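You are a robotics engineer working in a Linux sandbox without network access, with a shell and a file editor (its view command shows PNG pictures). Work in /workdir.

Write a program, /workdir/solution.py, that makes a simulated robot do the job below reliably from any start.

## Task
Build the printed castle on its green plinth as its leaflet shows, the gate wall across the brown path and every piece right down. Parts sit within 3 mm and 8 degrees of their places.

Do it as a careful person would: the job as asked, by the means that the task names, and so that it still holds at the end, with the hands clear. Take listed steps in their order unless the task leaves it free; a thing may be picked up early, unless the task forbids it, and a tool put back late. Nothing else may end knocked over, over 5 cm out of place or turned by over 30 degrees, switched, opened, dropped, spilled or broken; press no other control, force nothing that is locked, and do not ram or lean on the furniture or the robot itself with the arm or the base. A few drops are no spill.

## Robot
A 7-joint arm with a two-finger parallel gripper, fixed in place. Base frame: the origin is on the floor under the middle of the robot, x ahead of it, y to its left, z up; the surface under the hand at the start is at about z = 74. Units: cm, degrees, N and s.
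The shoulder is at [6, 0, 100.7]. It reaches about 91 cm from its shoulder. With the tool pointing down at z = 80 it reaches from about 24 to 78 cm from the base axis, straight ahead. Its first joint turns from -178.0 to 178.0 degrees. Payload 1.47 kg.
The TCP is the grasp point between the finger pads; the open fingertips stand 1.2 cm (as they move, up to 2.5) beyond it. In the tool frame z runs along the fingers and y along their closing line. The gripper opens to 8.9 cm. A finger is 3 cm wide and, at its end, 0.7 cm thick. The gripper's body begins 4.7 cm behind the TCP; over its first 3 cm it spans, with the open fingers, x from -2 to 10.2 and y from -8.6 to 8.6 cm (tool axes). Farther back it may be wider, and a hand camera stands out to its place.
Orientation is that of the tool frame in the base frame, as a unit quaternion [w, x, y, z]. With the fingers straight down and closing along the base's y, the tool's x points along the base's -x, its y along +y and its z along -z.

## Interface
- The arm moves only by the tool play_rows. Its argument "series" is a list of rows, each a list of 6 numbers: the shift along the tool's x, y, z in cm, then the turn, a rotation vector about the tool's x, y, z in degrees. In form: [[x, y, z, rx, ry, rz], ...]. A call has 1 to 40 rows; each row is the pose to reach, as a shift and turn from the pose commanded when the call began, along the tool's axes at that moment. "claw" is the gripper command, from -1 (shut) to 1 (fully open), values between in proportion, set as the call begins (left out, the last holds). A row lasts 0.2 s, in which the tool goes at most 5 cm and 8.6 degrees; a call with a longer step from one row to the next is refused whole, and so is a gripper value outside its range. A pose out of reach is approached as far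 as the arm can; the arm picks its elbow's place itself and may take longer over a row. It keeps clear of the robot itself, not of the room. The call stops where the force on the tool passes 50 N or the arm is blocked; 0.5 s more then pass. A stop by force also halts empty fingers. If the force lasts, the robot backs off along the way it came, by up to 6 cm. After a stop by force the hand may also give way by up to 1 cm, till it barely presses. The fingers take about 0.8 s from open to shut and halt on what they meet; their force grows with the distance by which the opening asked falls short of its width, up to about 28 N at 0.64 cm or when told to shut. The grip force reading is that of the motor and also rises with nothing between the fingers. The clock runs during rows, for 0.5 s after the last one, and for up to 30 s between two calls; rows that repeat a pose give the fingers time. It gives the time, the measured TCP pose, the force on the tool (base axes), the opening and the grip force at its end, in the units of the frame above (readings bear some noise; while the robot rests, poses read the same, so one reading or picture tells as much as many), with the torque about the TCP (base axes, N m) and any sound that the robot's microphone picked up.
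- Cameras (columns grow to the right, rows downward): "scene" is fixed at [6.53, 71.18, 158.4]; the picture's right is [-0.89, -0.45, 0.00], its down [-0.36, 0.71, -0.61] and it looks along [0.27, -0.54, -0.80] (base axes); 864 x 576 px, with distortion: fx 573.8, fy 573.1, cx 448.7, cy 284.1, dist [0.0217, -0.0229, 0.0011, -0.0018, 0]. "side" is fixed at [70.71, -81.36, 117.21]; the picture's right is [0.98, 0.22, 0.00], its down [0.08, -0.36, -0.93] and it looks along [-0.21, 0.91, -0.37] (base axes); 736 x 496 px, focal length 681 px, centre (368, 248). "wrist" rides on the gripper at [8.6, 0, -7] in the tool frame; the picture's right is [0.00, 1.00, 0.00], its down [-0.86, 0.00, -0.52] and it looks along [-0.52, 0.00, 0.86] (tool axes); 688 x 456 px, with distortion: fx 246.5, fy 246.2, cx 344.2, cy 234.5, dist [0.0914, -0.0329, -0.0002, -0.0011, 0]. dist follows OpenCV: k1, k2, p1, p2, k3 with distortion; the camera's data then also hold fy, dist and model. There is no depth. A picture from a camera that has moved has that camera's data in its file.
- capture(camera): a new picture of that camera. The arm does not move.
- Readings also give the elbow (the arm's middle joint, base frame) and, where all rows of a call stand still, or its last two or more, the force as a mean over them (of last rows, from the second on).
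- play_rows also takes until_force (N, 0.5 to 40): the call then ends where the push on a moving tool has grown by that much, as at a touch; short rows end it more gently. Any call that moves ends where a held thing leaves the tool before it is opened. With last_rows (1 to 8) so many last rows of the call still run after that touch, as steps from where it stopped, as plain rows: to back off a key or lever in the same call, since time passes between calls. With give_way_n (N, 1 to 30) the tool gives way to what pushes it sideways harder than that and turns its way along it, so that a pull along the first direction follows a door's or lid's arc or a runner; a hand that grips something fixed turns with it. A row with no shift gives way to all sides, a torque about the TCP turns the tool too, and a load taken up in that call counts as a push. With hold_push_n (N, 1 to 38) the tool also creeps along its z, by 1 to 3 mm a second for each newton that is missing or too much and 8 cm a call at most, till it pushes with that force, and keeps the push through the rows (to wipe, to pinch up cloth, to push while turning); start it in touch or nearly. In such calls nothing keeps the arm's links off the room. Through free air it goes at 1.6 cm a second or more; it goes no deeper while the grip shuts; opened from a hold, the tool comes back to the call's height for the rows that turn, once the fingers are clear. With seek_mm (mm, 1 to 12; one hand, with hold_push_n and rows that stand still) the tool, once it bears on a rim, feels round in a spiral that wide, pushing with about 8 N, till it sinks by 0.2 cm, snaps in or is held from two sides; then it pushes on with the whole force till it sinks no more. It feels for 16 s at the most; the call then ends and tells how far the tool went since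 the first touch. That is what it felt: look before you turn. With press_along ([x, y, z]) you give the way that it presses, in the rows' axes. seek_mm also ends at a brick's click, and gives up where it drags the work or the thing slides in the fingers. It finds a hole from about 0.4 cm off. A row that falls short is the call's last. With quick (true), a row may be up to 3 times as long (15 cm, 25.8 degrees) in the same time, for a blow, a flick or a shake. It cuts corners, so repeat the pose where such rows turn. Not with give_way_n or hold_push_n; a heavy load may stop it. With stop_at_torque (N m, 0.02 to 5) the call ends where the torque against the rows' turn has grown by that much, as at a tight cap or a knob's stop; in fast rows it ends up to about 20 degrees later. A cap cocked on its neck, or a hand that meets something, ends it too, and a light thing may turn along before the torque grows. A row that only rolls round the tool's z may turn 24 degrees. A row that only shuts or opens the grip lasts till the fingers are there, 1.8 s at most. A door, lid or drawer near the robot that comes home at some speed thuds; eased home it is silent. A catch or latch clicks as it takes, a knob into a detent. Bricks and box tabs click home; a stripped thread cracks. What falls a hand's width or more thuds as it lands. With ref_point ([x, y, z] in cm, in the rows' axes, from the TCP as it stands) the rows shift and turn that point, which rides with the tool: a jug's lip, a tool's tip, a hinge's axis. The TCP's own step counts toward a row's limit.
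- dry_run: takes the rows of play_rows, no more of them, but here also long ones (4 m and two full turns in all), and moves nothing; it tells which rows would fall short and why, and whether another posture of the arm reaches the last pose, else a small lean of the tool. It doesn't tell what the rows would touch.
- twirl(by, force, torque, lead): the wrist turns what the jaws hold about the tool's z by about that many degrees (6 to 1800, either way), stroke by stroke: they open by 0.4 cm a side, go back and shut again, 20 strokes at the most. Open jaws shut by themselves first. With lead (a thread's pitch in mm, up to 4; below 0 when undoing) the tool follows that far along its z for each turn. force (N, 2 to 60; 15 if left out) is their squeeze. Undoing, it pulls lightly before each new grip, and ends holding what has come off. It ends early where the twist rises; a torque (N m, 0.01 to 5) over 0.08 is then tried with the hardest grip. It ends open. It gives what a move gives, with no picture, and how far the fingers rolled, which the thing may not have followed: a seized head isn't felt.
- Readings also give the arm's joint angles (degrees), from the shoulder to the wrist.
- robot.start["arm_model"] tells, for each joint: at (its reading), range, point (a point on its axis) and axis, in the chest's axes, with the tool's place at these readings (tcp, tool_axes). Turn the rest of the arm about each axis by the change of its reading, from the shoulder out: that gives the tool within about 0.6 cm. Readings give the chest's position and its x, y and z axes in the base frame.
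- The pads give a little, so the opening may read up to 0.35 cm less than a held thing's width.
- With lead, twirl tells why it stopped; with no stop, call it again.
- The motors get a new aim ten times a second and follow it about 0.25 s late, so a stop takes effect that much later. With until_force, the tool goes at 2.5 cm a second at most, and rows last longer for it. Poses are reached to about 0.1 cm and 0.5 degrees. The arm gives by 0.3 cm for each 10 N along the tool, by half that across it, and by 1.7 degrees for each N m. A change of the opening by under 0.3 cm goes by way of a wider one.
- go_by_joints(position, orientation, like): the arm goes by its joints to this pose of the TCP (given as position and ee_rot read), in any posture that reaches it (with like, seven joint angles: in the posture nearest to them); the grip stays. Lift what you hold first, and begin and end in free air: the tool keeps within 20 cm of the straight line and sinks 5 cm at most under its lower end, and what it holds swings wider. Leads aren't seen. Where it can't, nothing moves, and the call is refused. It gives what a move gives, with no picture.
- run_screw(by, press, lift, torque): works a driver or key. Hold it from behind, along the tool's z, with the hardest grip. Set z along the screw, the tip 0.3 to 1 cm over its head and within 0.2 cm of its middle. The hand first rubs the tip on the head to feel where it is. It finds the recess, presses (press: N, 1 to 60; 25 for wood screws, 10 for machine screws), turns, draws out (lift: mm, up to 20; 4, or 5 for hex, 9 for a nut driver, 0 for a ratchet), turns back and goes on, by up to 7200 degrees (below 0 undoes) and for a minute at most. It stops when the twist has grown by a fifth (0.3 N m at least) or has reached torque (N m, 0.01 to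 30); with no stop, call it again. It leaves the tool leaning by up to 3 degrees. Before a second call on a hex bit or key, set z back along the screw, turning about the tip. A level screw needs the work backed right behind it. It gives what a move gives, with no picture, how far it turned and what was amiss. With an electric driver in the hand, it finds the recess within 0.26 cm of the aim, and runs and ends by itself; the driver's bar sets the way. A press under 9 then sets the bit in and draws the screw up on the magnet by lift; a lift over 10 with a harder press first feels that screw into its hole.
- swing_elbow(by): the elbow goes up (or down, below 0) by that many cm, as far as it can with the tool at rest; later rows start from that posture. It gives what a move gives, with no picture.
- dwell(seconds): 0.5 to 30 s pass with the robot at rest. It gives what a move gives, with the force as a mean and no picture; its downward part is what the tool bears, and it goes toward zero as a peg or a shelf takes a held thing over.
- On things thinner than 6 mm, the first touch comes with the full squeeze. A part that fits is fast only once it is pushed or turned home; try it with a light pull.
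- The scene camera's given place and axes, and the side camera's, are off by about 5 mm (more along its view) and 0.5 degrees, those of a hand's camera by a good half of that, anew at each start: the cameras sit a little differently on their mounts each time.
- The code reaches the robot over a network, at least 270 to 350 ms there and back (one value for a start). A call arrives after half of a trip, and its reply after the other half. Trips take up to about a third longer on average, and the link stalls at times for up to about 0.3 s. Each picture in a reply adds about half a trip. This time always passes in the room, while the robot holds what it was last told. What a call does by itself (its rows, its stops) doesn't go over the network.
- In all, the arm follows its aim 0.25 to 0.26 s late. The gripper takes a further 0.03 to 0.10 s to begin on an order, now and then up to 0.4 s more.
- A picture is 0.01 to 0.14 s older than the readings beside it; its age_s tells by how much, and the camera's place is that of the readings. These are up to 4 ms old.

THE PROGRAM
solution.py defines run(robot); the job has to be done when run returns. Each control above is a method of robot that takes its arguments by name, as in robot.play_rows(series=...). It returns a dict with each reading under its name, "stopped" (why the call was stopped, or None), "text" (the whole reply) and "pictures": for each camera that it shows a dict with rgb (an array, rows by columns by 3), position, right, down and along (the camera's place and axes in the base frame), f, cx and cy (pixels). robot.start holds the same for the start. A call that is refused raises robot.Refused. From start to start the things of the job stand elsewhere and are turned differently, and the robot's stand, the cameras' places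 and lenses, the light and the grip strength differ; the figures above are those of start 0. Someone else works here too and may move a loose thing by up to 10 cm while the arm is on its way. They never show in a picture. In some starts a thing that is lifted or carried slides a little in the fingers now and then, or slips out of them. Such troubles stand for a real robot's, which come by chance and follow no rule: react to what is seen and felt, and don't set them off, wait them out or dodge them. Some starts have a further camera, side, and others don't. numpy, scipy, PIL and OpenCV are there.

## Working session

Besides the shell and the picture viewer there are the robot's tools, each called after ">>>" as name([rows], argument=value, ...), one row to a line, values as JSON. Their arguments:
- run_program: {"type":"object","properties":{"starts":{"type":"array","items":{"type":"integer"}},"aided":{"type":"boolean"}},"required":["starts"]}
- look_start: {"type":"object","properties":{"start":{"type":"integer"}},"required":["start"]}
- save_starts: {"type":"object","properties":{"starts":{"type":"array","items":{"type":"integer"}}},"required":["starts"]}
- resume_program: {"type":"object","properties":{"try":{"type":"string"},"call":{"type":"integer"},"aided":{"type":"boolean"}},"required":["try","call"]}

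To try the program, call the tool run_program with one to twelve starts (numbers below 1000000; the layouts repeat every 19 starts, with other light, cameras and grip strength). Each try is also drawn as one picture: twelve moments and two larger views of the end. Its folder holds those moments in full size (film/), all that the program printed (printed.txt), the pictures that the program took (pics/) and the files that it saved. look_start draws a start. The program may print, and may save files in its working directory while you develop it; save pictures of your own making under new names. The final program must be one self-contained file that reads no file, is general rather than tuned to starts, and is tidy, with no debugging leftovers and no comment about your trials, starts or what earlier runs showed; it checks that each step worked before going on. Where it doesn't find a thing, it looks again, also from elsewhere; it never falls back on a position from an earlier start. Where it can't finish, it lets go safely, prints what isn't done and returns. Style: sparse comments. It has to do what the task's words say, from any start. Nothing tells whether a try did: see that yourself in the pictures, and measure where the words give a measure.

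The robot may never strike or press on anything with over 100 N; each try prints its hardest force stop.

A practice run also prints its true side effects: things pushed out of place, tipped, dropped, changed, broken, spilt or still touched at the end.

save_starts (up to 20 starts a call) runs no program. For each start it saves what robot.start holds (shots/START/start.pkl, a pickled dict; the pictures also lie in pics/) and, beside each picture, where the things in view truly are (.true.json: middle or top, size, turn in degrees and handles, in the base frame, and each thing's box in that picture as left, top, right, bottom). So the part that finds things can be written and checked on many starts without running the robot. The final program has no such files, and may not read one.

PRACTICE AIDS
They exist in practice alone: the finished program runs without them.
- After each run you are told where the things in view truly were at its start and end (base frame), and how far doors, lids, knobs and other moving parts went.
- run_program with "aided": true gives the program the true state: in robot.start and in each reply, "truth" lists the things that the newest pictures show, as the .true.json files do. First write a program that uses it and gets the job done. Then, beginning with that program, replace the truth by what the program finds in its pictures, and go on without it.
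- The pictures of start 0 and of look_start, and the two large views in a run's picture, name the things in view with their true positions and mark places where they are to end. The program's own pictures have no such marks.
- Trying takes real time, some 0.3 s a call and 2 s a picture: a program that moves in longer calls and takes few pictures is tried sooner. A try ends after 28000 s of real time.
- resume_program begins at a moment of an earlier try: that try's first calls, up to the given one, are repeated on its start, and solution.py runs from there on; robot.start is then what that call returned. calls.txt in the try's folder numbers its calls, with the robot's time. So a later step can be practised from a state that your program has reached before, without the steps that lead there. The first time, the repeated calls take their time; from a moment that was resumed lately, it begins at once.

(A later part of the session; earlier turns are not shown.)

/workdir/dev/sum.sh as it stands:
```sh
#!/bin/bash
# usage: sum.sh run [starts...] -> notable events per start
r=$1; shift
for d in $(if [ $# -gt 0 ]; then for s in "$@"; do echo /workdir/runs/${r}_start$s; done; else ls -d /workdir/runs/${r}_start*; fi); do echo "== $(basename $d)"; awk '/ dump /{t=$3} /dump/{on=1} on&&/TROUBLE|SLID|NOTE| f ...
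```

```bash
cd /workdir && cat dev/src/f_plan.py dev/src/g_scene.py
```

```text
# ---------------------------------------------------------------- planning

TRAVEL_Z = TABLE_Z + 10.0  # clear of any loose part
RELEASE = 1.2  # how far the fingers open to let go


@dataclass(eq=False)
class Slot:
    """A place in the castle, in the plinth's frame; the path runs along -y."""
    kind: Kind
    pose: Pose
    gate: bool = False
    part: Part = None

    @property
    def name(self):
        return "gate wall" if self.gate else self.kind.name


def leaflet_steps():
    return ([Slot(TOWER, flat(x, y, 1.6)) for x, y in CORNERS]
            + [Slot(WALL, flat(*at)) for at in ((0, 7.5, 1.6), (-7.5, 0, 1.6, 90), (7.5, 0, 1.6, 90))]
            + [Slot(WALL, flat(0, -7.5, 1.6), gate=True), Slot(KEEP, flat(0, 0, 1.6))]
            + [Slot(BATTLEMENT, flat(x, y, 8.6)) for x, y in CORNERS]
            + [Slot(TURRET, flat(x, y, 10.1)) for x, y in CORNERS]
            + [Slot(STOREY, flat(0, 0, 8.2)), Slot(ROOF, flat(0, 0, 12)), Slot(FLAG, flat(0, 0, 16))])


@dataclass(eq=False)
class Grasp:
    tool: Pose      # in the part's frame, as the hand comes down
    held: Pose      # the same once the fingers have shut and squared the part up
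    width: float
    opening: float
    cost: float
    skew: float = 0.0  # how far askew the part may stay, held by its corners

    def way_in(self, part):
        """The steepest direction from which the fingers pass the part's sides."""
        axis = part.pose.R @ self.held.R[:, 1]
        return unit(UP - axis * axis[2])


@dataclass(eq=False)
class Move:
    """A way to set a part down elsewhere; the poses are those over the origin."""
    grasp: Grasp
    cost: float
    left: int = 0          # moves still needed after it to make the part stand
    released: Pose = Pose()
    settled: Pose = Pose()


def grip_pose(kind, yaw, pitch, tips, shift=0.0):
    R = tool_axes(yaw, pitch)
    pad = np.array([shift, 0, tips - 1.2 * R[2, 2] + 1.5 * abs(R[2, 0])])
    return Pose(R, pad - (finger_reach(kind.width) - 1.2) * R[:, 2])


@functools.cache
def building_grasps(kind):
    """Grasps with which a part can go straight into the castle."""
    grasps = []
    for yaw, pitch, (gap, cost) in itertools.product(
            np.arange(0, 360, kind.grip_period or 15), (0, -10, 10, -20, 20), ((2.2, 0), (1.2, 0.4))):
        tool = grip_pose(kind, yaw, pitch, kind.tips)
        grasps.append(Grasp(tool, tool, kind.width, kind.width + gap, cost + abs(pitch) / 8))
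    return grasps


@functools.cache
def fetching_moves(kind):
    """Moves, also with leaning and skewed grasps, that bring a standing part nearer."""
    moves = []
    skews = (0, -15, 15, -30, 30) if kind.grip_period else (0,)
    rolls = (0, -15, 15, -30, 30) if kind is WALL else (0,)
    shifts = (0, -3, 3) if kind is WALL else (0,)
    for yaw, pitch, skew, roll, shift in itertools.product(
            np.arange(0, 360, kind.grip_period or 15), range(-40, 60, 10), skews, rolls, shifts):
        tips = kind.tips + abs(roll) / 30
        held = grip_pose(kind, yaw, pitch, tips, shift)
        pivot = Pose(None, [shift, -np.sign(roll) * kind.width / 2, 0])
        tool = pivot * Pose(rot_z(skew) @ rot([roll, 0, 0])) * pivot.inv() * held
        opening = min(kind.width + 1.8 + abs(skew) / 14 + abs(roll) / 6, FULL_OPENING)
        cost = abs(pitch) / 25 + abs(skew) / 12 + abs(roll) / 10 + abs(shift) / 3
        moves.append(Move(Grasp(tool, held, kind.width, opening, cost, abs(skew) * (kind is not WALL)), cost))
    return moves


def pinches(kind, up):
    """Ways to close on a part: axes with y across it, its width, and points midway between the pads."""
    half, low, high = kind.face
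    shares = np.indices((11, 11)).reshape(2, -1) / 10
    face = np.c_[half * (2 * shares[0] - 1), 0 * shares[0], low + (high - low) * shares[1]]
    spins = np.arange(0, 360, kind.grip_period) if half else heading(up) + np.arange(0, 360, 30)
    ways = [(rot_z(spin), kind.width, face @ rot_z(spin).T) for spin in spins]
    if kind is WALL:
        face = np.c_[9 * shares[0] - 4.5, 1.4 * shares[1] - 0.7, 0 * shares[0] + 2.6]
        ways += [(rot([side, 0, 0]), 5.2, face) for side in (90, -90)]
    return [way for way in ways if abs(way[0][:, 1] @ up) < 0.72]


def fingerings(kind, R, width, face):
    """Grasps with the tool's axes R that cover enough of a face."""
    middle = face.mean(0)
    x, _, z = ((face - middle) @ R).T
    for dx, dz in itertools.product(np.arange(-6, 7) * min(0.8, 0.3 + np.ptp(x) / 10),
                                    np.arange(z.min() + 0.35, z.max() + 2, 0.25 + np.ptp(z) / 25)):
        margin = np.minimum(np.minimum(1.5 - abs(x - dx), dz - z), 3.4 - (dz - z))
        if margin.max() > 0.33:
            lever = np.hypot(x[margin > 0].mean(), z[margin > 0].mean())
            spread = np.hypot(x[margin > 0].std(), z[margin > 0].std())
            tool = Pose(R, middle + R @ [dx, 0, dz - finger_reach(width)])
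            cost = 8 * max(0, 1 - margin.max()) ** 2 + lever * (0.15 + 0.25 / (spread + 0.2))
            yield Grasp(tool, tool, width, width + 1.8, cost)


def landings(kind, grasp, targets):
    """Moves that turn a gripped part about the closing line till a target direction points up."""
    boxes = hand_boxes(grasp.width + RELEASE, grasp.width)

    def lying(pitch):
        part = Part(kind, Pose(tool_axes(0, pitch) @ grasp.held.R.T))
        return part.pose.shifted(-np.r_[part.middle[:2], part.levels[0]])

    for left, target in targets:
        x, _, z = target @ grasp.held.R
        level = np.degrees(np.arctan2(x, -z))
        leans = np.linspace(0, kind.lean, 1 + int(kind.lean / 7)) if left == 0 else [0]
        for lean in leans:
            pitch = level - np.sign(level) * lean
            if -56 < pitch < 71 and lean <= abs(level):
                released = lying(pitch)
                tool = released * grasp.held
                drop = max(0, 0.15 - lowest(tool, boxes))
                if drop <= 0.9 * (kind is FLAG) and lowest(tool, boxes[8:]) > 0.8:
                    cost = abs(pitch / 45) ** 3 + 3 * (lean / (kind.lean + 1)) ** 2 + 3 * drop
                    yield Move(grasp, grasp.cost + cost + 8 * left, left, released.raised(drop), lying(level))


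@functools.cache
def righting_moves(kind, up):
    """Moves that bring a fallen part nearer to standing; up is the vertical in its own frame."""
    up, moves = unit(np.array(up)), []
    lie = Part(kind, Pose(swing(up, UP)))
    for axes, width, face in pinches(kind, up):
        side, across = axes[:, 0], axes[:, 1]
        down = unit(across * (across @ up) - up)
        targets = [(2, -down)] + [(0, UP)] * int(abs(across[2]) < 0.5)
        targets += [(1, side), (1, -side)] * (kind not in (BATTLEMENT, ROOF))
        boxes = hand_boxes(width + 1.8, width)
        for pitch in range(-50, 66, 8):
            R = np.c_[np.cross(across, down), across, down] @ rot([0, pitch, 0])
            for grasp in fingerings(kind, R, width, face):
                tool = lie.pose * grasp.tool
                if lowest(tool, boxes) > lie.levels[0] + 0.13:
                    grasp.cost += abs(pitch / 45) ** 3 + 4 * abs(across @ up)
                    moves += landings(kind, grasp, targets)
    return moves


def moves_for(part):
    if part.standing:
        return fetching_moves(part.kind)
    return righting_moves(part.kind, tuple(np.round(part.pose.R[2], 2)))


def box_gap(tool, boxes, points):
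    """The least distance of points from boxes that ride with the tool."""
    local = tool.local(points)
    local = local[((local > boxes[:, 0].min(0) - 3) & (local < boxes[:, 1].max(0) + 3)).all(1), None]
    if not len(local):
        return 3.0
    outside = np.maximum(boxes[:, 0] - local, local - boxes[:, 1]).clip(0)
    return min(3.0, float(np.sqrt((outside ** 2).sum(2).min())))


def lowest(tool, boxes):
    up = tool.R[2]
    return tool.t[2] + np.minimum(boxes[:, 0] * up, boxes[:, 1] * up).sum(1).min()


def skins(parts):
    return np.vstack([part.skin for part in parts] + [np.zeros((0, 3))])


def crowding(gap, least):
    return np.inf if gap < least else 3 * max(0.0, 1.2 - gap) + 0.1 * (3 - gap)


def cheapest(items, *stages):
    """Yields (cost, *item), cheap ones first; each stage adds a cost and runs only when needed."""
    heap = [(cost + 0.3 * len(stages), n, 0, item) for n, (cost, item) in enumerate(items)]
    heapq.heapify(heap)
    while heap:
        cost, n, stage, item = heapq.heappop(heap)
        if stage == len(stages):
            yield cost, *item
        else:
            cost += stages[stage](*item) - 0.3
            if cost < np.inf:
                heapq.heappush(heap, (cost, n, stage + 1, item))


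class Planner:
    """Chooses grasps and ways that the arm reaches and that touch nothing."""

    def __init__(self, kin):
        self.kin = kin
        self.tall = np.zeros((0, 3))
        self.clutter = np.zeros((0, 3))
        self.peaks = []     # the tops of what stands higher than a loose part
        self.failures = []  # tool poses at which a grasp went wrong

    def reaches(self, tool, seed=None):
        if np.linalg.norm(tool.t - 24 * tool.R[:, 2] - self.kin.shoulder) > 78:
            return None
        q = self.kin.solve(tool, seed)
        if q is not None and len(self.tall):
            joints = self.kin.forward(q)[1]
            forearm = np.linspace(joints[3], joints[5], 8)
            if np.linalg.norm(forearm[:, None] - self.tall, axis=2).min() < 8:
                return None
        return q

    def strain(self, tool, top):
        """What it costs the arm to work at a pose and to rise from it to the height top."""
        q = self.reaches(tool)
        if q is None or self.reaches(tool.at_height(max(top, tool.t[2] + 3)), q) is None:
            return np.inf
        return (q[6] / 170) ** 4 + abs(q[6]) / 400 + max(0, 45 - q[3]) / 8 + max(0, q[3] - 160) / 8

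    def pick_cost(self, part, grasp, points):
        tool = part.pose * grasp.tool
        boxes = hand_boxes(grasp.opening, grasp.width)
        if lowest(tool, boxes) < TABLE_Z + 0.1 or lowest(tool, boxes[[4, 9, 11, 12, 13]]) < TABLE_Z + 0.8:
            return np.inf
        cost = 0
        for height in (0, 2, 4.5) if not part.standing else (0,):
            cost = max(cost, crowding(box_gap(tool.shifted(grasp.way_in(part) * height), boxes, points),
                                      0.3 if part.standing else 0.15))
            if cost == np.inf:
                return cost
        if box_gap(tool, hand_boxes(grasp.opening), part.skin) < 0.3:
            return np.inf
        cost += 2 * max(0, 0.8 - box_gap(tool, boxes, self.clutter))
        cost += 3 * sum(np.linalg.norm(tool.t - failure.t) < 2.5 and angle_of(tool.R @ failure.R.T) < 20
                        for failure in self.failures)
        return cost + self.strain(tool, TABLE_Z + 14)

    def place_cost(self, tool, width, points):
        boxes = hand_boxes(min(width + RELEASE, FULL_OPENING), width)
        cost = crowding(box_gap(tool, boxes, points), 0.1)
        return cost if cost == np.inf else cost + self.strain(tool, max(tool.t[2] + 8, TABLE_Z + 16))

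    def polar(self, tool):
        yaw, pitch = tool_angles(tool.R)
        azimuth = self.kin.azimuth(tool.t)
        radius = np.linalg.norm((tool.t - self.kin.shoulder)[:2])
        return np.r_[azimuth, radius, tool.t[2], wrap(yaw - azimuth), pitch,
                     rotvec(tool_axes(yaw, pitch).T @ tool.R)]

    def from_polar(self, azimuth, radius, z, yaw, pitch, *rest):
        return Pose(tool_axes(azimuth + yaw, pitch) @ rot(rest or (0, 0, 0)),
                    self.kin.shoulder * [1, 1, 0] + along(azimuth, radius) + UP * z)

    def lifted(self, tool, boxes):
        """The pose raised, if need be, over the loose parts and the castle."""
        floor = max([TRAVEL_Z] + [np.interp(np.linalg.norm((tool.t - peak)[:2]), (21, 31),
                                            (peak[2] + 2.5, TRAVEL_Z)) for peak in self.peaks])
        return tool.raised(max(0, floor - lowest(tool, boxes)))

    def route(self, start, goal, boxes):
        """Poses from start to goal, round the robot and over everything; None if there is no way."""
        a, b = self.polar(start), self.polar(goal)
        length = np.linalg.norm([np.radians(b[0] - a[0]) * max(a[1], b[1]), *(b - a)[1:3]])
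        turn = np.linalg.norm([b[0] + b[3] - a[0] - a[3], *(b - a)[4:]])
        for pull, rise in ((0, 0), (0.3, 0), (0.6, 0), (1, 0), (1, 8), (1, 16)):
            count = int(max(length / 3.8, turn / 7.2, 9 * bool(pull))) + 1
            poses, q = [], None
            for share in np.arange(1, count) / count:
                point, bow = a + (b - a) * share, min(1, 3 * share, 3 - 3 * share)
                point[[1, 4]] += pull * bow * ((46, 0) - point[[1, 4]])
                pose = self.lifted(self.from_polar(*point), boxes).raised(rise * bow)
                q = self.reaches(pose, q)
                if q is None or box_gap(pose, boxes, self.tall) < 0.3 + 1.7 * bow:
                    break
                poses.append(pose)
            else:
                return poses + [goal]
        return None

    def lookout(self, point, turn, distance, steep=0):
        """A pose from which the hand camera looks at a point, or None."""
        boxes = hand_boxes(FULL_OPENING)
        pitches = sorted((0, 15, -15, 30, -30, 45), key=lambda pitch: abs(pitch - steep))
        for pitch, further in itertools.product(pitches, (0, 6)):
            R = tool_axes(self.kin.azimuth(point) + turn, pitch)
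            tool = self.lifted(Pose(R, point - R @ HAND_CAMERA(UP * (distance + further))), boxes)
            if self.strain(tool, 0) < 2 and box_gap(tool, boxes, self.tall) > 2.5:
                return tool
        return None
# ---------------------------------------------------------------- looking

BENCH = np.array([[-15.0, -70.0], [105.0, 95.0]])
SURVEY_Z = 106.0
CARRY_STEP = 2.2  # cm a row with a part in the hand


class Scene:
    """What is where on the bench, kept up to date by the hand camera."""

    def __init__(self, robot):
        self.robot = robot
        self.arm = Arm(robot)
        self.planner = Planner(self.arm.kin)
        self.mount = Pose()
        self.slots = leaflet_steps()
        self.plinth = None
        self.fixed = []
        self.loose = []
        self.spots = np.zeros((0, 3))
        self.held = None
        self.in_hand = None  # the held part's pose in the tool frame
        self.in_sight = None  # the same as its edges alone give it

    @property
    def castle(self):
        return [part for part in (self.plinth, *(slot.part for slot in self.slots)) if part]

    @property
    def things(self):
        return self.castle + self.loose + self.fixed

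    def others(self, part):
        return [thing for thing in (*self.things, self.held) if thing and thing is not part]

    def missing(self):
        counts = collections.Counter(slot.kind for slot in self.slots if not slot.part)
        return counts - collections.Counter(part.kind for part in (*self.loose, self.held) if part)

    def look(self):
        picture = self.robot.capture(camera="wrist")["pictures"]["wrist"]
        view = View(picture, self.arm.opening, self.mount)
        self.arm.pose = view.tool
        if self.held:
            self.held.pose = view.tool * self.in_hand
        trace("look", view.tool)
        return view

    def load(self):
        """The hand and what it holds, as boxes in the tool frame."""
        if not self.held:
            return hand_boxes(FULL_OPENING, 2.0)
        corners = self.in_hand(self.held.kind.shape.corners)
        return np.concatenate([hand_boxes(self.arm.opening), [[corners.min(0), corners.max(0)]]])

    def note_peaks(self):
        groups = [self.castle] * bool(self.plinth) + [[part] for part in self.loose]
        peaks = [np.r_[group[0].middle[:2], max(part.levels[1] for part in group)] for group in groups]
        self.planner.peaks = [peak for peak in peaks if peak[2] > TRAVEL_Z - 2.1]

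    def travel(self, goal, opening=None):
        """Goes straight up, over everything, and straight down to the goal."""
        arm, planner, boxes = self.arm, self.planner, self.load()
        self.note_peaks()
        up, over = planner.lifted(arm.pose, boxes), planner.lifted(goal, boxes)
        route = planner.route(up, over, boxes)
        if route is None:
            raise Trouble("there is no free way")
        if up.t[2] > arm.pose.t[2] + 0.5:
            route = [arm.pose.raised(0.5), up, up] + route
        if self.held:
            why = arm.move(*route, over, step=CARRY_STEP)
        elif len(route) > 3:
            why = arm.move(*route[:3], settle=0) or arm.move(*route[3:], over, opening=opening)
        else:
            why = arm.move(*route, over, opening=opening)
        if not why and over.t[2] > goal.t[2] + 0.1:
            why = arm.move(goal, step=2.5)
        if why:
            raise Trouble(f"the arm stopped on its way ({why})")
        if abs(arm.joints[2]) > 30 and goal.t[2] > TRAVEL_Z:
            arm.read(self.robot.swing_elbow(by=15))
            trace("swing", arm.reply)

    def views_from(self, poses):
        views = []
        for pose in poses:
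            if pose is not None:
                try:
                    self.travel(pose, FULL_OPENING)
                    views.append(self.look())
                except Trouble as trouble:
                    trace("skipped", trouble)
        return views

    def sweep(self, first, last, offset=0.0):
        """Pictures of the bench between two azimuths, near and far."""
        at = self.planner.from_polar
        return self.views_from(
            [at(azimuth + offset, 39, SURVEY_Z, 0, 10) for azimuth in np.arange(first, last + 1, 25)]
            + [at(azimuth + offset, 60, SURVEY_Z, 0, 31) for azimuth in np.arange(last - 5, first, -17.5)])

    def look_round(self, point, turns=(-110, 0, 110), distance=25, top=False):
        self.note_peaks()
        turns = sorted(turns, reverse=bool(self.planner.polar(self.arm.pose)[3] > 0))
        poses = [self.planner.lookout(point, turn, distance) for turn in turns]
        poses[len(turns) // 2:0] = [self.planner.lookout(point, 0, distance, 30)] * top
        return self.views_from(poses)

    def note(self, part, views):
        """Takes a part that has been found into the stock."""
        if part.kind is WALL:
            part.door = door_warmth(part, nearest_views(part, views, 12), self.things)
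        if part.kind is TURRET and part.pose.tilt < 5:
            face_windows(part, nearest_views(part, views, 8))
        trace("found", part.kind.name, part.pose, part.door)
        for slot in self.slots:
            if slot.kind is part.kind and not slot.part and fits(part, self.plinth.pose * slot.pose):
                slot.part = part
                return
        self.loose.append(part)

    def take_stock(self, views):
        for part in find(self.missing(), views, BENCH, self.things):
            self.note(part, views)

    def survey(self):
        arm = self.arm
        arm.move(arm.pose.at_height(max(arm.pose.t[2], SURVEY_Z + 2)))
        azimuth = arm.kin.azimuth(arm.pose.t)
        if not any(arm.jump(self.planner.from_polar(azimuth + turn, radius, SURVEY_Z + 2, 0, 0))
                   for turn in (0, 20, -20) for radius in (42, 50)):
            raise Trouble("the arm can't take up its working posture")
        views = self.sweep(-50, 100)
        self.plinth = find_plinth(views, BENCH)
        if not self.plinth:
            views += self.sweep(-100, 150, 10)
            self.plinth = find_plinth(views, BENCH)
        if not self.plinth:
            raise Trouble("the plinth isn't to be seen")
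        self.mount, _ = calibrate(self.plinth, views, [])
        self.fixed = [part for part in [find_leaflet(views, BENCH, [self.plinth])] if part]
        self.planner.tall = skins(self.fixed)
        self.take_stock(views)
        views += self.look_round(self.plinth.pose.t)
        self.mount, edges = calibrate(self.plinth, views[-3:] + nearest_views(self.plinth, views[:-3], 8), self.things)
        trace("mount", self.mount.t, rotvec(self.mount.R), edges, self.plinth.pose)
        turn = path_side(self.plinth, nearest_views(self.plinth, views, 8), self.things)
        if turn is None:
            raise Trouble("the path isn't to be seen")
        self.plinth.pose = self.plinth.pose * Pose(rot_z(turn))
        for view in views:
            view.camera = view.reading * self.mount
        self.take_stock(views)
        self.spots, self.planner.clutter = ground(views, BENCH, self.things)

    def confirm(self, part, views, span=0.5):
        """Measures a loose part anew; False if it isn't there."""
        probe = Part(part.kind, part.pose)
        edges = locate(probe, views, self.others(part), span)
        trace("confirm", part.kind.name, edges, probe.pose.t - part.pose.t, wrap(probe.pose.yaw - part.pose.yaw))
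        if edges < (0.5 if part.standing else 0.42):
            return False
        round_one = part.kind is TURRET and part.standing
        part.pose = Pose(part.pose.R, probe.pose.t) if round_one else probe.pose
        return True

    def stays(self, part, views):
        """Whether the views show a part at its pose; None if they hardly show that place."""
        probe = Part(part.kind, part.pose)
        _, edges, points = fit([probe], views, self.others(part), (0.3, 0.3, 0.3, 2, 2, 4),
                               Pose(part.pose.R, part.middle), (3,) + FINE)
        trace("stays", part.kind.name, edges, points, probe.pose.t - part.pose.t, rotvec(probe.pose.R @ part.pose.R.T))
        return None if points < 50 else bool(edges > 0.42 and fits(probe, part.pose))

    def measure_castle(self, views, support=None):
        """Follows small shifts of the castle; False if it isn't where it was."""
        castle, start = self.castle, self.plinth.pose
        others = [thing for thing in self.others(None) if thing not in castle]
        motion, _, _ = fit(castle, views, others, (0.5, 0.5, 0, 0, 0, 3), start, emphasis={support: 4})
        _, edges, points = fit([self.plinth], views, castle + others, (0,) * 6, reaches=(1.5,))
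        trace("castle", self.plinth.pose, edges, points)
        if edges < 0.33:
            self.shift_castle(motion.inv())
        return edges >= 0.33

    def shift_castle(self, motion):
        for part in self.castle:
            part.pose = motion * part.pose

    def follow_castle(self, views):
        """Measures the castle, and looks for it nearby if it has been moved."""
        if self.measure_castle(views):
            return
        old = self.plinth.pose
        found = find_plinth(views, old.t[:2] + np.array([[-25], [25]]), 0.35)
        if found:
            turn = path_side(found, views, [])
            yaw = old.yaw + wrap(found.pose.yaw - old.yaw, 90) if turn is None else found.pose.yaw + turn
            self.shift_castle(flat(*found.pose.t, yaw) * old.inv())
        if not self.measure_castle(views):
            raise Trouble("the plinth isn't where it was")

    def review(self, views):
        """Forgets the parts that the views show to be gone from their places."""
        def close(part):
            return [view for view in nearest_views(part, views, 6)
                    if np.linalg.norm(view.camera.t - part.middle) < 42]

        if len(close(self.plinth)) > 1:
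            self.follow_castle(close(self.plinth))
            carried = []
            for slot in reversed(self.slots):
                if slot.part:
                    loaded = any(np.allclose(slot.pose.t[:2], top.pose.t[:2]) for top in carried)
                    if loaded or self.stays(slot.part, close(slot.part)) is not False:
                        carried.append(slot)
                    else:
                        trace("NOTE gone", slot.name, slot.part.pose)
                        slot.part = None
            slot = next((slot for slot in self.slots if not slot.part), None)
            if slot and self.missing()[slot.kind]:
                part = Part(slot.kind, self.plinth.pose * slot.pose)
                if self.stays(part, close(part)):  # it has dropped onto its seat
                    self.note(part, views)
        self.loose = [part for part in self.loose
                      if len(close(part)) < 2 or self.stays(part, close(part)) is not False]
        for part in self.loose:
            if part.kind is TURRET and part.standing and len(close(part)) > 2:
                face_windows(part, close(part))

    def recover(self, views, area):
        for kind in list(self.missing().elements()):
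            if part := find_fallen(kind, views, area, self.things):
                self.note(part, views)

    def look_over(self, point):
        """Checks all things round a point, and looks further and further for those that are gone."""
        views = self.look_round(point, top=True)
        self.review(views)
        self.recover(views, point[:2] + np.array([[-22], [22]]))
        if self.missing():
            views += self.look_round(self.plinth.pose.t, (-150, -55, 55, 150), top=True)
            self.review(views)
            points = np.array([point[:2], self.plinth.pose.t[:2]])
            self.recover(views, np.array([points.min(0) - 24, points.max(0) + 24]))
        for first, last in ((-50, 100), (-100, 150)):
            if self.missing():
                views += self.sweep(first, last, 8)
                self.take_stock(views)
                self.recover(views, BENCH)

    def sight_held(self, view, start):
        """The held part's pose in the tool frame, searched for round start; None if it isn't seen."""
        pads = view.tool * Pose(rot([90, 0, 0]), UP * (finger_reach(self.arm.opening) - 1.2))
        probe = Part(self.held.kind, view.tool * start)
        scan(probe, [view], self.castle, 1.2, 16, pads)
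        spin = 0 if probe.kind is TURRET else 3
        edges = best_fit(probe, [view.tool * start, probe.pose], [view], self.castle,
                         (0.5, 0.5, 0.1, 1, spin, 5), pads)
        moved = view.tool.inv() * probe.pose * start.inv()
        trace("held", probe.kind.name, edges, (view.tool.inv() * probe.pose).t - start.t, rotvec(moved.R), "SLID" * int(np.linalg.norm(moved.t) > 0.2))
        return view.tool.inv() * probe.pose if edges > 0.5 else None

    def measure_held(self, view):
        """Follows the held part if it has slid in the fingers; False if it can't be made out."""
        seen = self.sight_held(view, self.in_sight)
        if seen:
            self.in_hand = seen * self.in_sight.inv() * self.in_hand
            self.in_sight = seen
            self.held.pose = view.tool * self.in_hand
        return seen is not None
```

```bash
cd /workdir && cat dev/src/h_build.py dev/lib.py
```

```text
# ---------------------------------------------------------------- building

# Where a part that doesn't go down is tried next, in the plinth's frame.
NUDGES = [(0, 0), (0, 0), (0.2, 0), (-0.1, 0.17), (-0.1, -0.17), (-0.28, 0), (0.14, 0.24), (0.14, -0.24)]


class Builder(Scene):
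    def __init__(self, robot):
        super().__init__(robot)
        self.doubts = []  # points round which things may not be as they were

    def points_near(self, point, apart=None, things=None):
        points = skins(thing for thing in things or self.things if thing is not apart)
        return points[np.linalg.norm(points - point, axis=1) < 36]

    def seating(self, slot, held, points):
        """The cheapest of a part's equal poses in its slot, as (cost, pose in the plinth's frame)."""
        places = [slot.pose * Pose(rot_z(angle)) for angle in np.arange(0, 360, slot.kind.period)]
        return min(((self.planner.place_cost(self.plinth.pose * place * held, slot.kind.width, points), place)
                    for place in places), key=lambda option: option[0])

    def direct_grasp(self, slot, parts, apart=None):
        """The best part and grasp with which to fill a slot at one go, or None."""
        near = {part: self.points_near(part.middle, apart or part) for part in parts}
        at_seat = {part: self.points_near(self.plinth.pose(slot.pose.t), apart or part) for part in parts}
        items = [(grasp.cost + np.linalg.norm(part.middle - self.plinth.middle) / 8, (part, grasp))
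                 for part in parts for grasp in building_grasps(slot.kind)]
        return next(cheapest(items, lambda part, grasp: self.planner.pick_cost(part, grasp, near[part]),
                             lambda part, grasp: self.seating(slot, grasp.held, at_seat[part])[0]), None)

    def choices(self, slot):
        parts = sorted((part for part in self.loose if part.kind is slot.kind), key=lambda part: part.door)
        if slot.kind is WALL and any(other.gate and not other.part for other in self.slots):
            return parts[-1:] if slot.gate else parts[:-1]
        return parts

    def pick(self, part, grasp):
        arm, name = self.arm, part.kind.name
        tool, way = part.pose * grasp.tool, grasp.way_in(part)
        clear = way * (part.levels[1] + 2.5 - lowest(tool, hand_boxes(grasp.opening, grasp.width)))
        self.planner.failures.append(tool)
        self.travel(tool.shifted(clear), grasp.opening)
        self.doubts.append(part.middle)
        if not self.confirm(part, [self.look()]):
            self.loose.remove(part)
            raise Trouble(f"the {name} wasn't where it had been")
        tool = part.pose * grasp.tool
        if np.linalg.norm((tool.t + clear - arm.pose.t)[:2]) > 0.3:
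            arm.move(tool.shifted(clear))
        if arm.move(tool, until_force=5) or not self.confirm(part, [self.look()]):
            arm.move(arm.pose.shifted(clear))
            raise Trouble(f"the fingers didn't get round the {name}")
        trace("miss", (part.pose * grasp.tool).local(arm.pose.t))
        before = arm.pose.inv() * part.pose
        arm.grip(0.0)
        if not -0.6 < arm.opening - grasp.width < 0.4 + grasp.width * np.radians(grasp.skew):
            arm.grip(grasp.opening)
            arm.move(arm.pose.shifted(clear))
            raise Trouble(f"the fingers didn't get hold of the {name}")
        self.planner.failures.pop()
        self.loose.remove(part)
        self.held, arm.holding = part, arm.opening
        self.in_hand = grasp.held.inv().shifted((before.t - grasp.tool.inv().t) * [1, 0, 1])
        view = self.look()
        if grasp.skew:
            scan(part, [view], [], 0.3, grasp.skew)
        frame = Pose(rot_z(tool_angles(view.tool.R)[0]), part.middle)
        spin = 0 if part.kind is TURRET else 3
        motion, edges, _ = fit([part], [view], self.things, (0.2, 0.05, 0.02, 0.3, 0.3, spin), frame, (3, 3) + FINE)
        trace("gripped", edges, (view.tool.inv() * part.pose).t - self.in_hand.t, rotvec(motion.R))
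        if edges > 0.5:
            self.in_hand = view.tool.inv() * part.pose
        self.in_sight = self.sight_held(view, self.in_hand) or self.in_hand
        self.doubts.pop()

    def release(self):
        self.held, self.arm.holding = None, 0.0
        self.arm.grip(min(self.arm.opening + RELEASE, FULL_OPENING))

    def lower(self, goal):
        """Lowers the held part, pushing harder if it halts early; True if it went right down."""
        for force in (4, 8, 12):
            self.arm.move(goal.raised(-0.1 - 0.03 * force), until_force=force)
            trace("push", force, self.arm.pose.t - goal.t, self.arm.force)
            if self.arm.pose.t[2] < goal.t[2] + 0.15:
                break
        return self.arm.pose.t[2] < goal.t[2] + 0.35

    def seat(self, slot):
        arm, part, kind = self.arm, self.held, slot.kind
        _, place = self.seating(slot, self.in_hand.inv(), self.points_near(self.plinth.pose(slot.pose.t)))
        support = max((other for other in self.castle
                       if np.linalg.norm((other.pose.t - self.plinth.pose(place.t))[:2]) < 1),
                      key=lambda other: other.levels[1], default=None)

        def goal():
            return self.plinth.pose * place * self.in_hand.inv()

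        def lined_up(views):
            if not (self.measure_held(views[-1]) and self.measure_castle(views, support)):
                raise Trouble(f"the {slot.name} can't be lined up with its seat")
            error = (self.plinth.pose * place).inv() * part.pose
            trace("error", error.t, rotvec(error.R))
            return np.hypot(*error.t[:2]) < 0.08 and angle_of(error.R) < 1.0

        self.note_peaks()
        self.travel(self.planner.lifted(goal().raised(kind.depth + 2.5), self.load()))
        self.doubts.append(self.plinth.pose.t)
        above = self.look()
        lined_up([above])
        for nudge in NUDGES:
            for _ in range(4):
                arm.move(goal().raised(kind.depth + 0.4), step=CARRY_STEP)
                if lined_up([above, self.look()]):
                    break
            shift = self.plinth.pose.R[:, :2] @ nudge
            if any(nudge):
                arm.move(arm.pose.shifted(shift))
            if self.lower(goal().shifted(shift)):
                break
            trace("NOTE stuck", slot.name, nudge)
            arm.move(arm.pose.at_height(goal().t[2] + kind.depth + 0.4), step=1.0)
        else:
            raise Trouble(f"the {slot.name} doesn't go down")
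        part.pose, slot.part = self.plinth.pose * place, part
        self.release()
        arm.move(arm.pose.raised(0.5), arm.pose.raised(kind.depth + 4))
        if self.stays(part, [self.look()]):
            self.doubts.pop()
        else:
            trace("NOTE doubt", slot.name)

    def set_downs(self, part, move):
        """Places (as turns about the vertical and shifts) with room for a move, best first."""
        planner = self.planner
        points = skins(thing for thing in self.things if thing is not part)
        room = cKDTree(points[:, :2]).query(self.spots[:, :2])[0] - part.kind.shape.radius
        radius = np.linalg.norm((self.spots - planner.kin.shoulder)[:, :2], axis=1)
        costs = abs(radius - 50) / 6 - np.minimum(room, 7) + np.linalg.norm(self.spots - part.pose.t, axis=1) / 30
        costs[room < 1] = np.inf
        items = []
        while len(items) < 200 and costs.min() < np.inf:
            spot = self.spots[costs.argmin()]
            items += [(costs.min(), (flat(*spot, yaw),)) for yaw in range(0, 360, 20)]
            costs[np.linalg.norm(self.spots - spot, axis=1) < 5] = np.inf
        tool = move.released * move.grasp.held
        return cheapest(items, lambda place: planner.place_cost(place * tool, move.grasp.width, points))

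    def put_down(self, pose, settled):
        arm, part = self.arm, self.held
        self.travel((pose * self.in_hand.inv()).raised(2))
        self.measure_held(self.look())
        arm.move((pose * self.in_hand.inv()).raised(0.6))
        arm.move((pose * self.in_hand.inv()).raised(-0.5), until_force=2.5)
        part.pose = settled
        self.loose.append(part)
        self.doubts.append(part.middle)
        self.release()

    def options(self, parts, things=None, apart=None):
        """Moves for which the hand can grip one of the parts, best first."""
        near = {part: self.points_near(part.middle, apart or part, things) for part in parts}
        pick_cost = functools.cache(lambda part, grasp: self.planner.pick_cost(part, grasp, near[part]))
        return cheapest([(move.cost, (part, move)) for part in parts for move in moves_for(part)],
                        lambda part, move: pick_cost(part, move.grasp))

    def leads_on(self, part, move, place):
        """Whether the next step could be taken with a part after a move."""
        then = Part(part.kind, place * move.settled)
        if move.left == 0:
            slot = next(slot for slot in self.slots if slot.kind is part.kind and not slot.part)
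            return self.direct_grasp(slot, [then], part)
        return any(later.left < move.left
                   for _, _, later in itertools.islice(self.options([then], apart=part), 1))

    def shift(self, parts):
        """Sets one of the parts down where, and how, it is better to work with; False if it can't."""
        tried, fallback = collections.Counter(), None
        for _, part, move in itertools.islice(self.options(parts), 3000):
            sort = part, move.left, round(tool_angles((move.released * move.grasp.held).R)[1] / 15)
            tried[sort] += 1
            if tried[sort] <= 2:
                for _, place in itertools.islice(self.set_downs(part, move), 12):
                    if self.leads_on(part, move, place):
                        return self.carry_out(part, move, place)
                    fallback = fallback or (part, move, place)
            if len(tried) > 8:
                break
        return bool(fallback) and self.carry_out(*fallback)

    def carry_out(self, part, move, place):
        trace("NOTE move", part.kind.name, part.pose, move.left, move.cost, tool_angles((part.pose * move.grasp.tool).R), tool_angles((place * move.released * move.grasp.held).R), place * move.released)
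        standing = part.standing
        self.pick(part, move.grasp)
        self.put_down(place * move.released, place * move.settled)
        if standing:
            self.doubts.pop()
        return True

    def set_aside(self):
        """Puts the held part on a free spot of the bench."""
        part = Part(self.held.kind, self.arm.pose * self.in_hand)
        part.pose = Pose(swing(part.pose.R[:, 2], UP) @ part.pose.R if part.pose.tilt < 35 else part.pose.R)
        rest = part.pose.shifted(-np.r_[part.middle[:2], part.levels[0]])
        grasp = Grasp(self.in_hand.inv(), self.in_hand.inv(), self.arm.opening, self.arm.opening, 0)
        for _, place in self.set_downs(self.held, Move(grasp, 0, 0, rest, rest)):
            return self.put_down(place * rest, place * rest)
        raise Trouble("there is no room on the bench")

    def hemmed_in(self):
        """A loose part that the growing castle would put out of reach, or None."""
        for part in self.loose:
            if np.linalg.norm(part.middle - self.plinth.middle) < 32:
                index = max(n for n, slot in enumerate(self.slots) if slot.kind is part.kind)
                coming = [Part(slot.kind, self.plinth.pose * slot.pose) for slot in self.slots[:index]]
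                now, later = (next(self.options([part], [self.plinth, *self.fixed, *more]), [np.inf])[0]
                              for more in (self.castle, coming))
                if later > max(now + 2, 4.5):
                    return part
        return None

    def free(self, parts):
        """Moves one of the parts or, failing that, a neighbour that is in the way."""
        if self.shift(parts):
            return
        for other in sorted(self.loose, key=lambda other: np.linalg.norm(other.middle - parts[0].middle))[:4]:
            rest = [thing for thing in self.things if thing is not other]
            if other not in parts and any(self.options(parts, rest)) and self.shift([other]):
                return
        raise Trouble(f"the {parts[0].kind.name} can't be gripped")

    def fill(self, slot):
        if slot is self.slots[0] and (part := self.hemmed_in()) and self.shift([part]):
            return
        plan = self.direct_grasp(slot, self.choices(slot))
        if not plan:
            return self.free(self.choices(slot))
        cost, part, grasp = plan
        trace("STEP", slot.name, cost, part.pose, tool_angles(grasp.held.R), grasp.opening)
        self.pick(part, grasp)
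        self.seat(slot)

    def step(self):
        """Does what comes next; True once the castle stands and has been looked over."""
        slot = next((slot for slot in self.slots if not slot.part), None)
        if self.held:
            self.set_aside()
        elif self.doubts or self.missing():
            point = self.doubts[-1] if self.doubts else self.plinth.pose.t
            self.doubts = [other for other in self.doubts if np.linalg.norm((other - point)[:2]) > 12]
            self.look_over(np.r_[point[:2], TABLE_Z + 2])
            if self.missing():
                raise Trouble(f"the {next(iter(self.missing())).name} isn't to be seen")
        elif fallen := [part for part in self.loose if not part.standing]:
            self.free(fallen)
        elif slot:
            self.fill(slot)
        else:
            self.look_over(self.plinth.pose.t)
            return all(slot.part for slot in self.slots)
        return False

    def build(self):
        if not self.plinth:
            self.survey()
        most, patience = 0, 0
        while patience < 24:
            dump(self)
            try:
                if self.step():
                    return
            except Slip:
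                trace("TROUBLE slip", self.held.kind.name, self.arm.pose * self.in_hand)
                self.doubts.append(self.arm.pose.t)
                self.held = None
            except Trouble as trouble:
                trace("TROUBLE", trouble)
                patience += 3
            placed = len(self.castle)
            most, patience = max(most, placed), 0 if placed > most else patience + 1
        raise Trouble("no progress")


def run(robot):
    builder = Builder(robot)
    restore(builder)
    try:
        builder.build()
    except (Trouble, SystemExit) as trouble:
        print("Not done:", trouble)
import glob, pickle, json, time, sys, os
for _f in sorted(glob.glob('/workdir/dev/src/[a-y]_*.py')): exec(compile(open(_f).read(), _f, 'exec'))
def trace(*a): pass
np.set_printoptions(suppress=True, linewidth=200, precision=2)
TK = {'castle plinth': PLINTH, 'round tower': TOWER, 'tower battlement': BATTLEMENT, 'pointed turret': TURRET, 'plain wall': WALL}
def truth(start):
    out = {}
    for f in glob.glob(f'/workdir/shots/{start % 19}/pics/*.true.json'):
        for t in json.load(open(f))['things']:
            if t['name'] in TK: out[tuple(t['centre'])] = Part(TK[t['name']], flat(*t['centre'][:2], 74, t['yaw']))
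    return list(out.values())
def overlay(v, parts, sc=2):
    im = cv2.resize(np.clip(v.rgb[..., ::-1], 0, 255).astype(np.uint8), None, fx=sc, fy=sc, interpolation=cv2.INTER_CUBIC)
    for p in parts:
        if p.kind.name == 'hand':
            m = cv2.resize(v.cover([p]).astype(np.uint8), None, fx=sc, fy=sc, interpolation=0)
            cv2.drawContours(im, cv2.findContours(m, cv2.RETR_LIST, 1)[0], -1, (0, 255, 255), 1)
            continue
        W, _ = edge_points(p, v, [v.hand] + [q for q in parts if q is not p and q.kind.name != 'hand'])
        for q in v.project(W): cv2.circle(im, tuple(np.round(((q + .5) * sc - .5) * 16).astype(int).tolist()), 10, (255, 0, 255), -1, cv2.LINE_AA, 4)
    return im
KN = {k.name: k for k in (PLINTH, TOWER, WALL, KEEP, BATTLEMENT, TURRET, STOREY, ROOF, FLAG, LEAFLET)}
def load6(s):
    R, t, P = pickle.load(open('/workdir/dev/cal.pkl', 'rb'))[s]
    L = pickle.load(open(f'/workdir/runs/006_start{s}/log.pkl', 'rb'))
    return [View(l['pic'], 8.87, Pose(R, t)) for l in L], [Part(KN[n], Pose(R, t)) for n, R, t in P]
PAL = dict(timber=(200, 0, 200), wood=(40, 60, 80), grey=(140, 140, 140), white=(255, 255, 255), cream=(255, 200, 255), blue=(255, 60, 0), red=(0, 0, 255), yellow=(0, 255, 255), green=(0, 170, 0), brown=(0, 120, 255))
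def classes(v): return sum(m[..., None] / 255 * np.array(PAL[k]) for k, m in v.colours.items()).astype(np.uint8)
def montage(ims, cols, name='m1'):
    ims = list(ims); H = max(i.shape[0] for i in ims); W = max(i.shape[1] for i in ims)
    ims = [cv2.copyMakeBorder(i, 0, H - i.shape[0], 0, W - i.shape[1], 0) for i in ims]
    while len(ims) % cols: ims.append(ims[0] * 0)
    cv2.imwrite(f'/workdir/v/{name}.png', np.vstack([np.hstack(ims[i:i + cols]) for i in range(0, len(ims), cols)]))
def pic(f):
    d = json.load(open(f[:-4] + '.json')); d['rgb'] = cv2.imread(f)[..., ::-1]; return d
def load7(s, mount=None):
    return [View(pic(f), 8.87, mount or Pose()) for f in sorted(glob.glob(f'/workdir/runs/007_start{s}/pics/*_wrist.png'))[1:]]
AREA = np.array([[-15., -70], [105, 95]])
COUNTS = {TOWER: 4, WALL: 4, KEEP: 1, BATTLEMENT: 4, TURRET: 4, STOREY: 1, ROOF: 1, FLAG: 1}
def found7(s):
    R, t, P = pickle.load(open(f'/workdir/dev/found{s}.pkl', 'rb'))
    return load7(s, Pose(R, t)), [Part(KN[n], Pose(R_, t_)) for n, R_, t_ in P]
def crop(v, im, point, r=50, sc=1):
    u, w = (v.project(np.reshape(point, (1, 3)))[0] * sc).astype(int); r = int(r * sc)
    return cv2.copyMakeBorder(im, r, r, r, r, 0)[w:w + 2 * r, u:u + 2 * r]

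_t = open('/workdir/dev/trace.py').read(); exec(_t[_t.index('_STATE = None'):]); _pickle = pickle
class FakeRobot:
    def __init__(self, s): self.start = pickle.load(open(f'/workdir/shots/{s % 19}/start.pkl', 'rb'))
def state(run, t=None):
    global _STATE
    f = sorted(glob.glob(f'/workdir/runs/{run}/state_*.pkl'))[-1] if t is None else f'/workdir/runs/{run}/state_{t:04d}.pkl'
    _STATE = pickle.load(open(f, 'rb'))
    r = FakeRobot(int(run.split('start')[1])); r.start.update(_STATE['start'])
    b = Builder(r); restore(b); return b
def wrist(run): return sorted(glob.glob(f'/workdir/runs/{run}/pics/*_wrist.png'), key=lambda f: int(os.path.basename(f).split('_')[0]))
def loud():
    global trace
    _t = open('/workdir/dev/trace.py').read(); ns = dict(globals()); exec(_t[:_t.index('_LOG')], ns)
    def trace(*a): print('   ', *[ns['_fmt'](x) for x in a])
def show(views, parts, point, r=60, sc=2, name='m1', cols=None):
    montage([crop(v, overlay(v, parts, sc), point, r, sc) for v in views if v.sees(point) or v.inside(v.project(np.reshape(point,(1,3))))[0]], cols or min(len(views), 5), name)
```

View /workdir/start0/pics/000_scene.png

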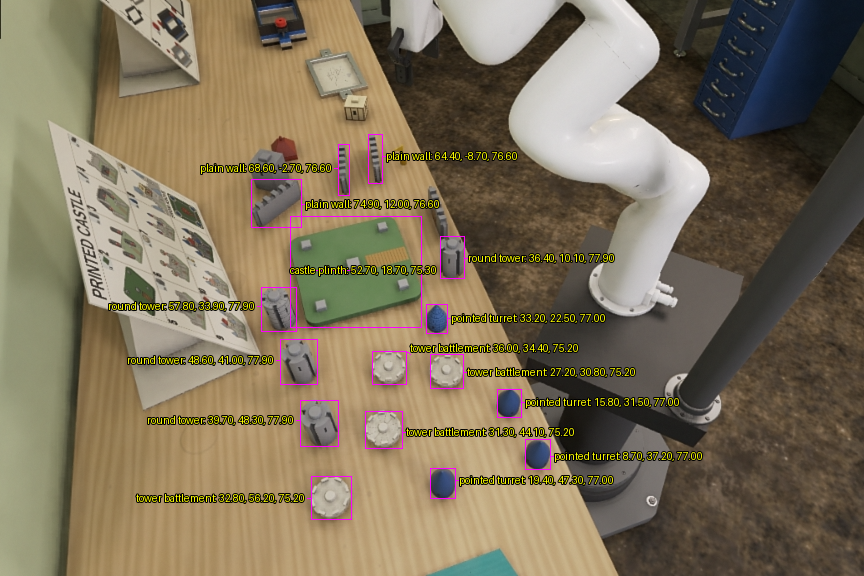

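```bash
cd /workdir && ls runs runs/012_start0 | head -100; W=130 dev/sum.sh 012 5 2
```

```text
runs:
002_start0
003_start0
004_start0
005_start0
006_start1
006_start13
006_start14
006_start16
006_start3
006_start4
006_start8
006_start9
007_start0
007_start1
007_start2
007_start3
007_start4
007_start5
007_start6
007_start7
007_start8
007_start9
008_start0
008_start1
008_start5
009_start0
009_start2
009_start3
009_start4
009_start5
009_start6
009_start7
009_start8
010_start3
011_start0
011_start10
011_start12
011_start3
011_start4
011_start5
011_start7
011_start8
012_start0
012_start1
012_start10
012_start11
012_start2
012_start5
012_start8
012_start9

runs/012_start0:
calls.txt
film
film.png
pics
printed.txt
solution.py
state_0108.pkl
state_0116.pkl
state_0137.pkl
state_0159.pkl
state_0178.pkl
state_0207.pkl
state_0237.pkl
state_0253.pkl
state_0273.pkl
state_0298.pkl
state_0318.pkl
state_0341.pkl
state_0363.pkl
state_0395.pkl
state_0408.pkl
state_0436.pkl
state_0470.pkl
state_0491.pkl
state_0512.pkl
state_0551.pkl
state_0579.pkl
state_0609.pkl
state_0630.pkl
state_0663.pkl
state_0697.pkl
state_0729.pkl
state_0758.pkl
state_0786.pkl
state_0812.pkl
state_0834.pkl
trace.txt
== 012_start5
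0111 !slip tower <62.1 -8.6 85.4 yaw -1.8 tilt 24.0>
0136 found tower <63.7 -11.4 76.2 yaw -71.0 tilt 90.0> 0.0
0157 move tower <63.7 -11.4 76.2 yaw -71.0 tilt 90.0> 0 3.5 [-71.0 -26.0] [40.0 57.0] <41.3 -36.7 74.2 yaw 18.2 tilt 7.0>
0157 held tower 0.6 [-0.2, -0.0, 0.0] [-0.9, -7.7, 0.5] SLID
0190 found tower <41.5 -36.7 74.0 yaw 14.5 tilt 0.0> 0.0
0210 held tower 0.8 [-0.0, -0.0, 0.3] [0.1, 0.0, 0.2] SLID
0288 held tower 0.8 [-0.0, 0.0, 0.3] [-0.0, -0.0, -0.0] SLID
0320 !slip tower <45.6 41.0 84.0 yaw 2.2 tilt 0.5>
0335 found tower <45.6 41.1 74.0 yaw 92.3 tilt 0.0> 0.0
0422 !slip wall <45.3 -26.8 85.8 yaw 175.8 tilt 16.3>
0442 found wall <43.4 -28.8 74.7 yaw 170.1 tilt 90.0> -0.2
0462 move wall <43.4 -28.8 74.7 yaw 170.1 tilt 90.0> 1 11.0 [170.1 -34.0] [40.0 56.0] <40.0 -26.0 79.8 yaw 130.0 tilt 90.0>
0529 move wall <40.0 -26.0 79.8 yaw 130.0 tilt 90.0> 0 2.4 [-50.0 -42.0] [40.0 48.0] <41.7 -28.0 74.0 yaw -140.0 tilt 0.0>
0696 held keep 0.8 [-0.0, -0.0, 0.3] [-0.0, -0.0, 0.1] SLID
0759 !slip battlement <59.2 26.1 86.9 yaw 45.8 tilt 7.2>
0780 found battlement <57.6 26.4 74.0 yaw -3.6 tilt 0.0> 0.0
0876 move battlement <80.5 29.2 74.0 yaw 21.5 tilt 0.0> 0 1.2 [-8.4 30.0] [10.0 30.0] <48.0 26.6 74.0 yaw 40.0 tilt 0.0>
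0876 !the arm stopped on its way (fell short)
0884 move battlement <80.5 29.2 74.0 yaw 21.5 tilt 0.0> 0 1.6 [156.5 -40.0] [135.0 -40.0] <48.0 26.6 74.0 yaw 0.0 tilt 0.0>
0884 !the arm stopped on its way (fell short)
0894 move battlement <80.5 29.2 74.0 yaw 21.5 tilt 0.0> 0 1.2 [-8.4 30.0] [10.0 30.0] <48.0 26.6 74.0 yaw 40.0 tilt 0.0>
0894 !the arm stopped on its way (fell short)
0897 move battlement <80.5 29.2 74.0 yaw 21.5 tilt 0.0> 0 1.6 [156.5 -40.0] [135.0 -40.0] <48.0 26.6 74.0 yaw 0.0 tilt 0.0>
0897 !the arm stopped on its way (fell short)
0900 move battlement <80.5 29.2 74.0 yaw 21.5 tilt 0.0> 0 1.2 [-8.4 30.0] [10.0 30.0] <48.0 26.6 74.0 yaw 40.0 tilt 0.0>
0900 !the arm stopped on its way (fell short)
0903 move battlement <80.5 29.2 74.0 yaw 21.5 tilt 0.0> 0 1.6 [156.5 -40.0] [135.0 -40.0] <48.0 26.6 74.0 yaw 0.0 tilt 0.0>
0903 !the arm stopped on its way (fell short)
== 012_start2
0167 !slip tower <38.6 21.1 86.7 yaw 26.2 tilt 6.7>
0189 found tower <38.5 24.4 76.2 yaw 47.2 tilt 90.0> 0.0
0209 move tower <38.5 24.4 76.2 yaw 47.2 tilt 90.0> 0 2.9 [137.2 -42.0] [120.0 41.0] <25.1 36.6 74.2 yaw 71.1 tilt 7.0>
0209 !the fingers didn't get round the tower
0246 move tower <38.6 24.4 76.2 yaw 47.1 tilt 90.0> 0 3.0 [-42.8 46.0] [20.0 -37.0] <25.3 37.2 74.2 yaw 151.1 tilt 7.0>
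0274 found tower <25.1 37.3 74.0 yaw 60.5 tilt 0.0> 0.0
0462 !slip tower <28.8 42.4 84.6 yaw 28.6 tilt 0.1>
0481 found tower <28.8 42.4 74.0 yaw -152.5 tilt 0.0> 0.0
0501 !slip tower <38.6 35.4 85.7 yaw -148.1 tilt 0.5>
0530 found tower <32.1 40.2 74.0 yaw -153.5 tilt 0.0> 0.0
0549 !slip tower <52.8 8.8 85.9 yaw -133.7 tilt 0.1>
0578 found tower <55.5 3.1 76.2 yaw 10.0 tilt 90.0> 0.0
0578 found wall <63.9 -0.8 74.0 yaw 160.9 tilt 0.0> -0.2
0601 move tower <55.5 3.1 76.2 yaw 10.0 tilt 90.0> 1 11.7 [9.9 -10.0] [0.0 -10.0] <21.0 39.2 76.2 yaw -0.0 tilt 90.0>
0601 !slip tower <26.0 37.6 89.1 yaw 8.3 tilt 110.9>
0639 found tower <19.6 37.0 76.1 yaw 4.7 tilt 90.0> 0.0
0661 move tower <19.6 37.0 76.1 yaw 4.7 tilt 90.0> 0 2.1 [4.7 -42.0] [140.0 48.0] <24.9 39.2 74.0 yaw 124.8 tilt 0.0>
0661 !the fingers didn't get round the tower
0725 move tower <19.5 37.0 76.1 yaw 4.6 tilt 90.0> 0 2.2 [184.5 38.0] [0.0 -45.0] <25.3 39.2 74.2 yaw 164.7 tilt 7.0>
0754 found tower <25.2 39.3 74.0 yaw 74.7 tilt 0.0> 0.0
0915 held tower 0.7 [0.0, -0.0, -0.1] [-0.0, -0.4, -0.0] SLID
1077 move keep <86.3 -0.2 74.0 yaw 47.1 tilt 0.0> 0 1.6 [47.1 40.0] [40.0 40.0] <56.4 -7.0 74.0 yaw 40.0 tilt 0.0>
1077 !slip keep <56.5 -7.1 87.3 yaw 40.4 tilt 0.2>
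1099 found keep <56.6 -7.0 74.0 yaw 40.7 tilt 0.0> 0.0
1218 !slip battlement <33.8 22.9 88.4 yaw 4.8 tilt 17.6>
1242 found battlement <34.9 17.0 76.3 yaw 60.2 tilt 180.0> 0.0
1265 move battlement <34.9 17.0 76.3 yaw 60.2 tilt 180.0> 0 9.9 [180.2 -42.0] [100.0 62.0] <56.5 -6.0 76.4 yaw 18.0 tilt 76.0>
1308 found battlement <57.5 -8.2 74.0 yaw 104.7 tilt 0.0> 0.0
1364 !slip battlement <39.8 28.0 87.5 yaw -10.5 tilt 0.1>
1388 found battlement <40.9 26.9 74.0 yaw 119.2 tilt 0.0> 0.0
1510 !slip turret <33.0 46.7 85.3 yaw 49.0 tilt 0.3>
1531 found turret <33.0 46.7 74.0 yaw -48.3 tilt 0.0> 0.0
1589 held turret 0.9 [-0.1, 0.0, 0.2] [-0.9, -0.0, -0.0] SLID
1630 move storey <86.9 18.3 74.0 yaw 27.5 tilt 0.0> 0 2.0 [27.5 50.0] [60.0 50.0] <56.4 -7.0 74.0 yaw 60.0 tilt 0.0>
1692 move roof <88.4 -9.5 74.0 yaw 11.9 tilt 0.0> 0 1.6 [11.9 40.0] [40.0 40.0] <56.4 -7.0 74.0 yaw 40.0 tilt 0.0>
1722 !the fingers didn't get round the roof
1763 !slip roof <52.4 19.7 92.8 yaw 45.9 tilt 0.2>
1786 gone storey <52.4 19.5 82.2 yaw 136.0 tilt 0.0>
1786 found roof <52.4 19.4 86.0 yaw 46.0 tilt 0.0> 0.0
1786 found storey <52.4 19.5 82.2 yaw -44.0 tilt 0.0> 0.0
```

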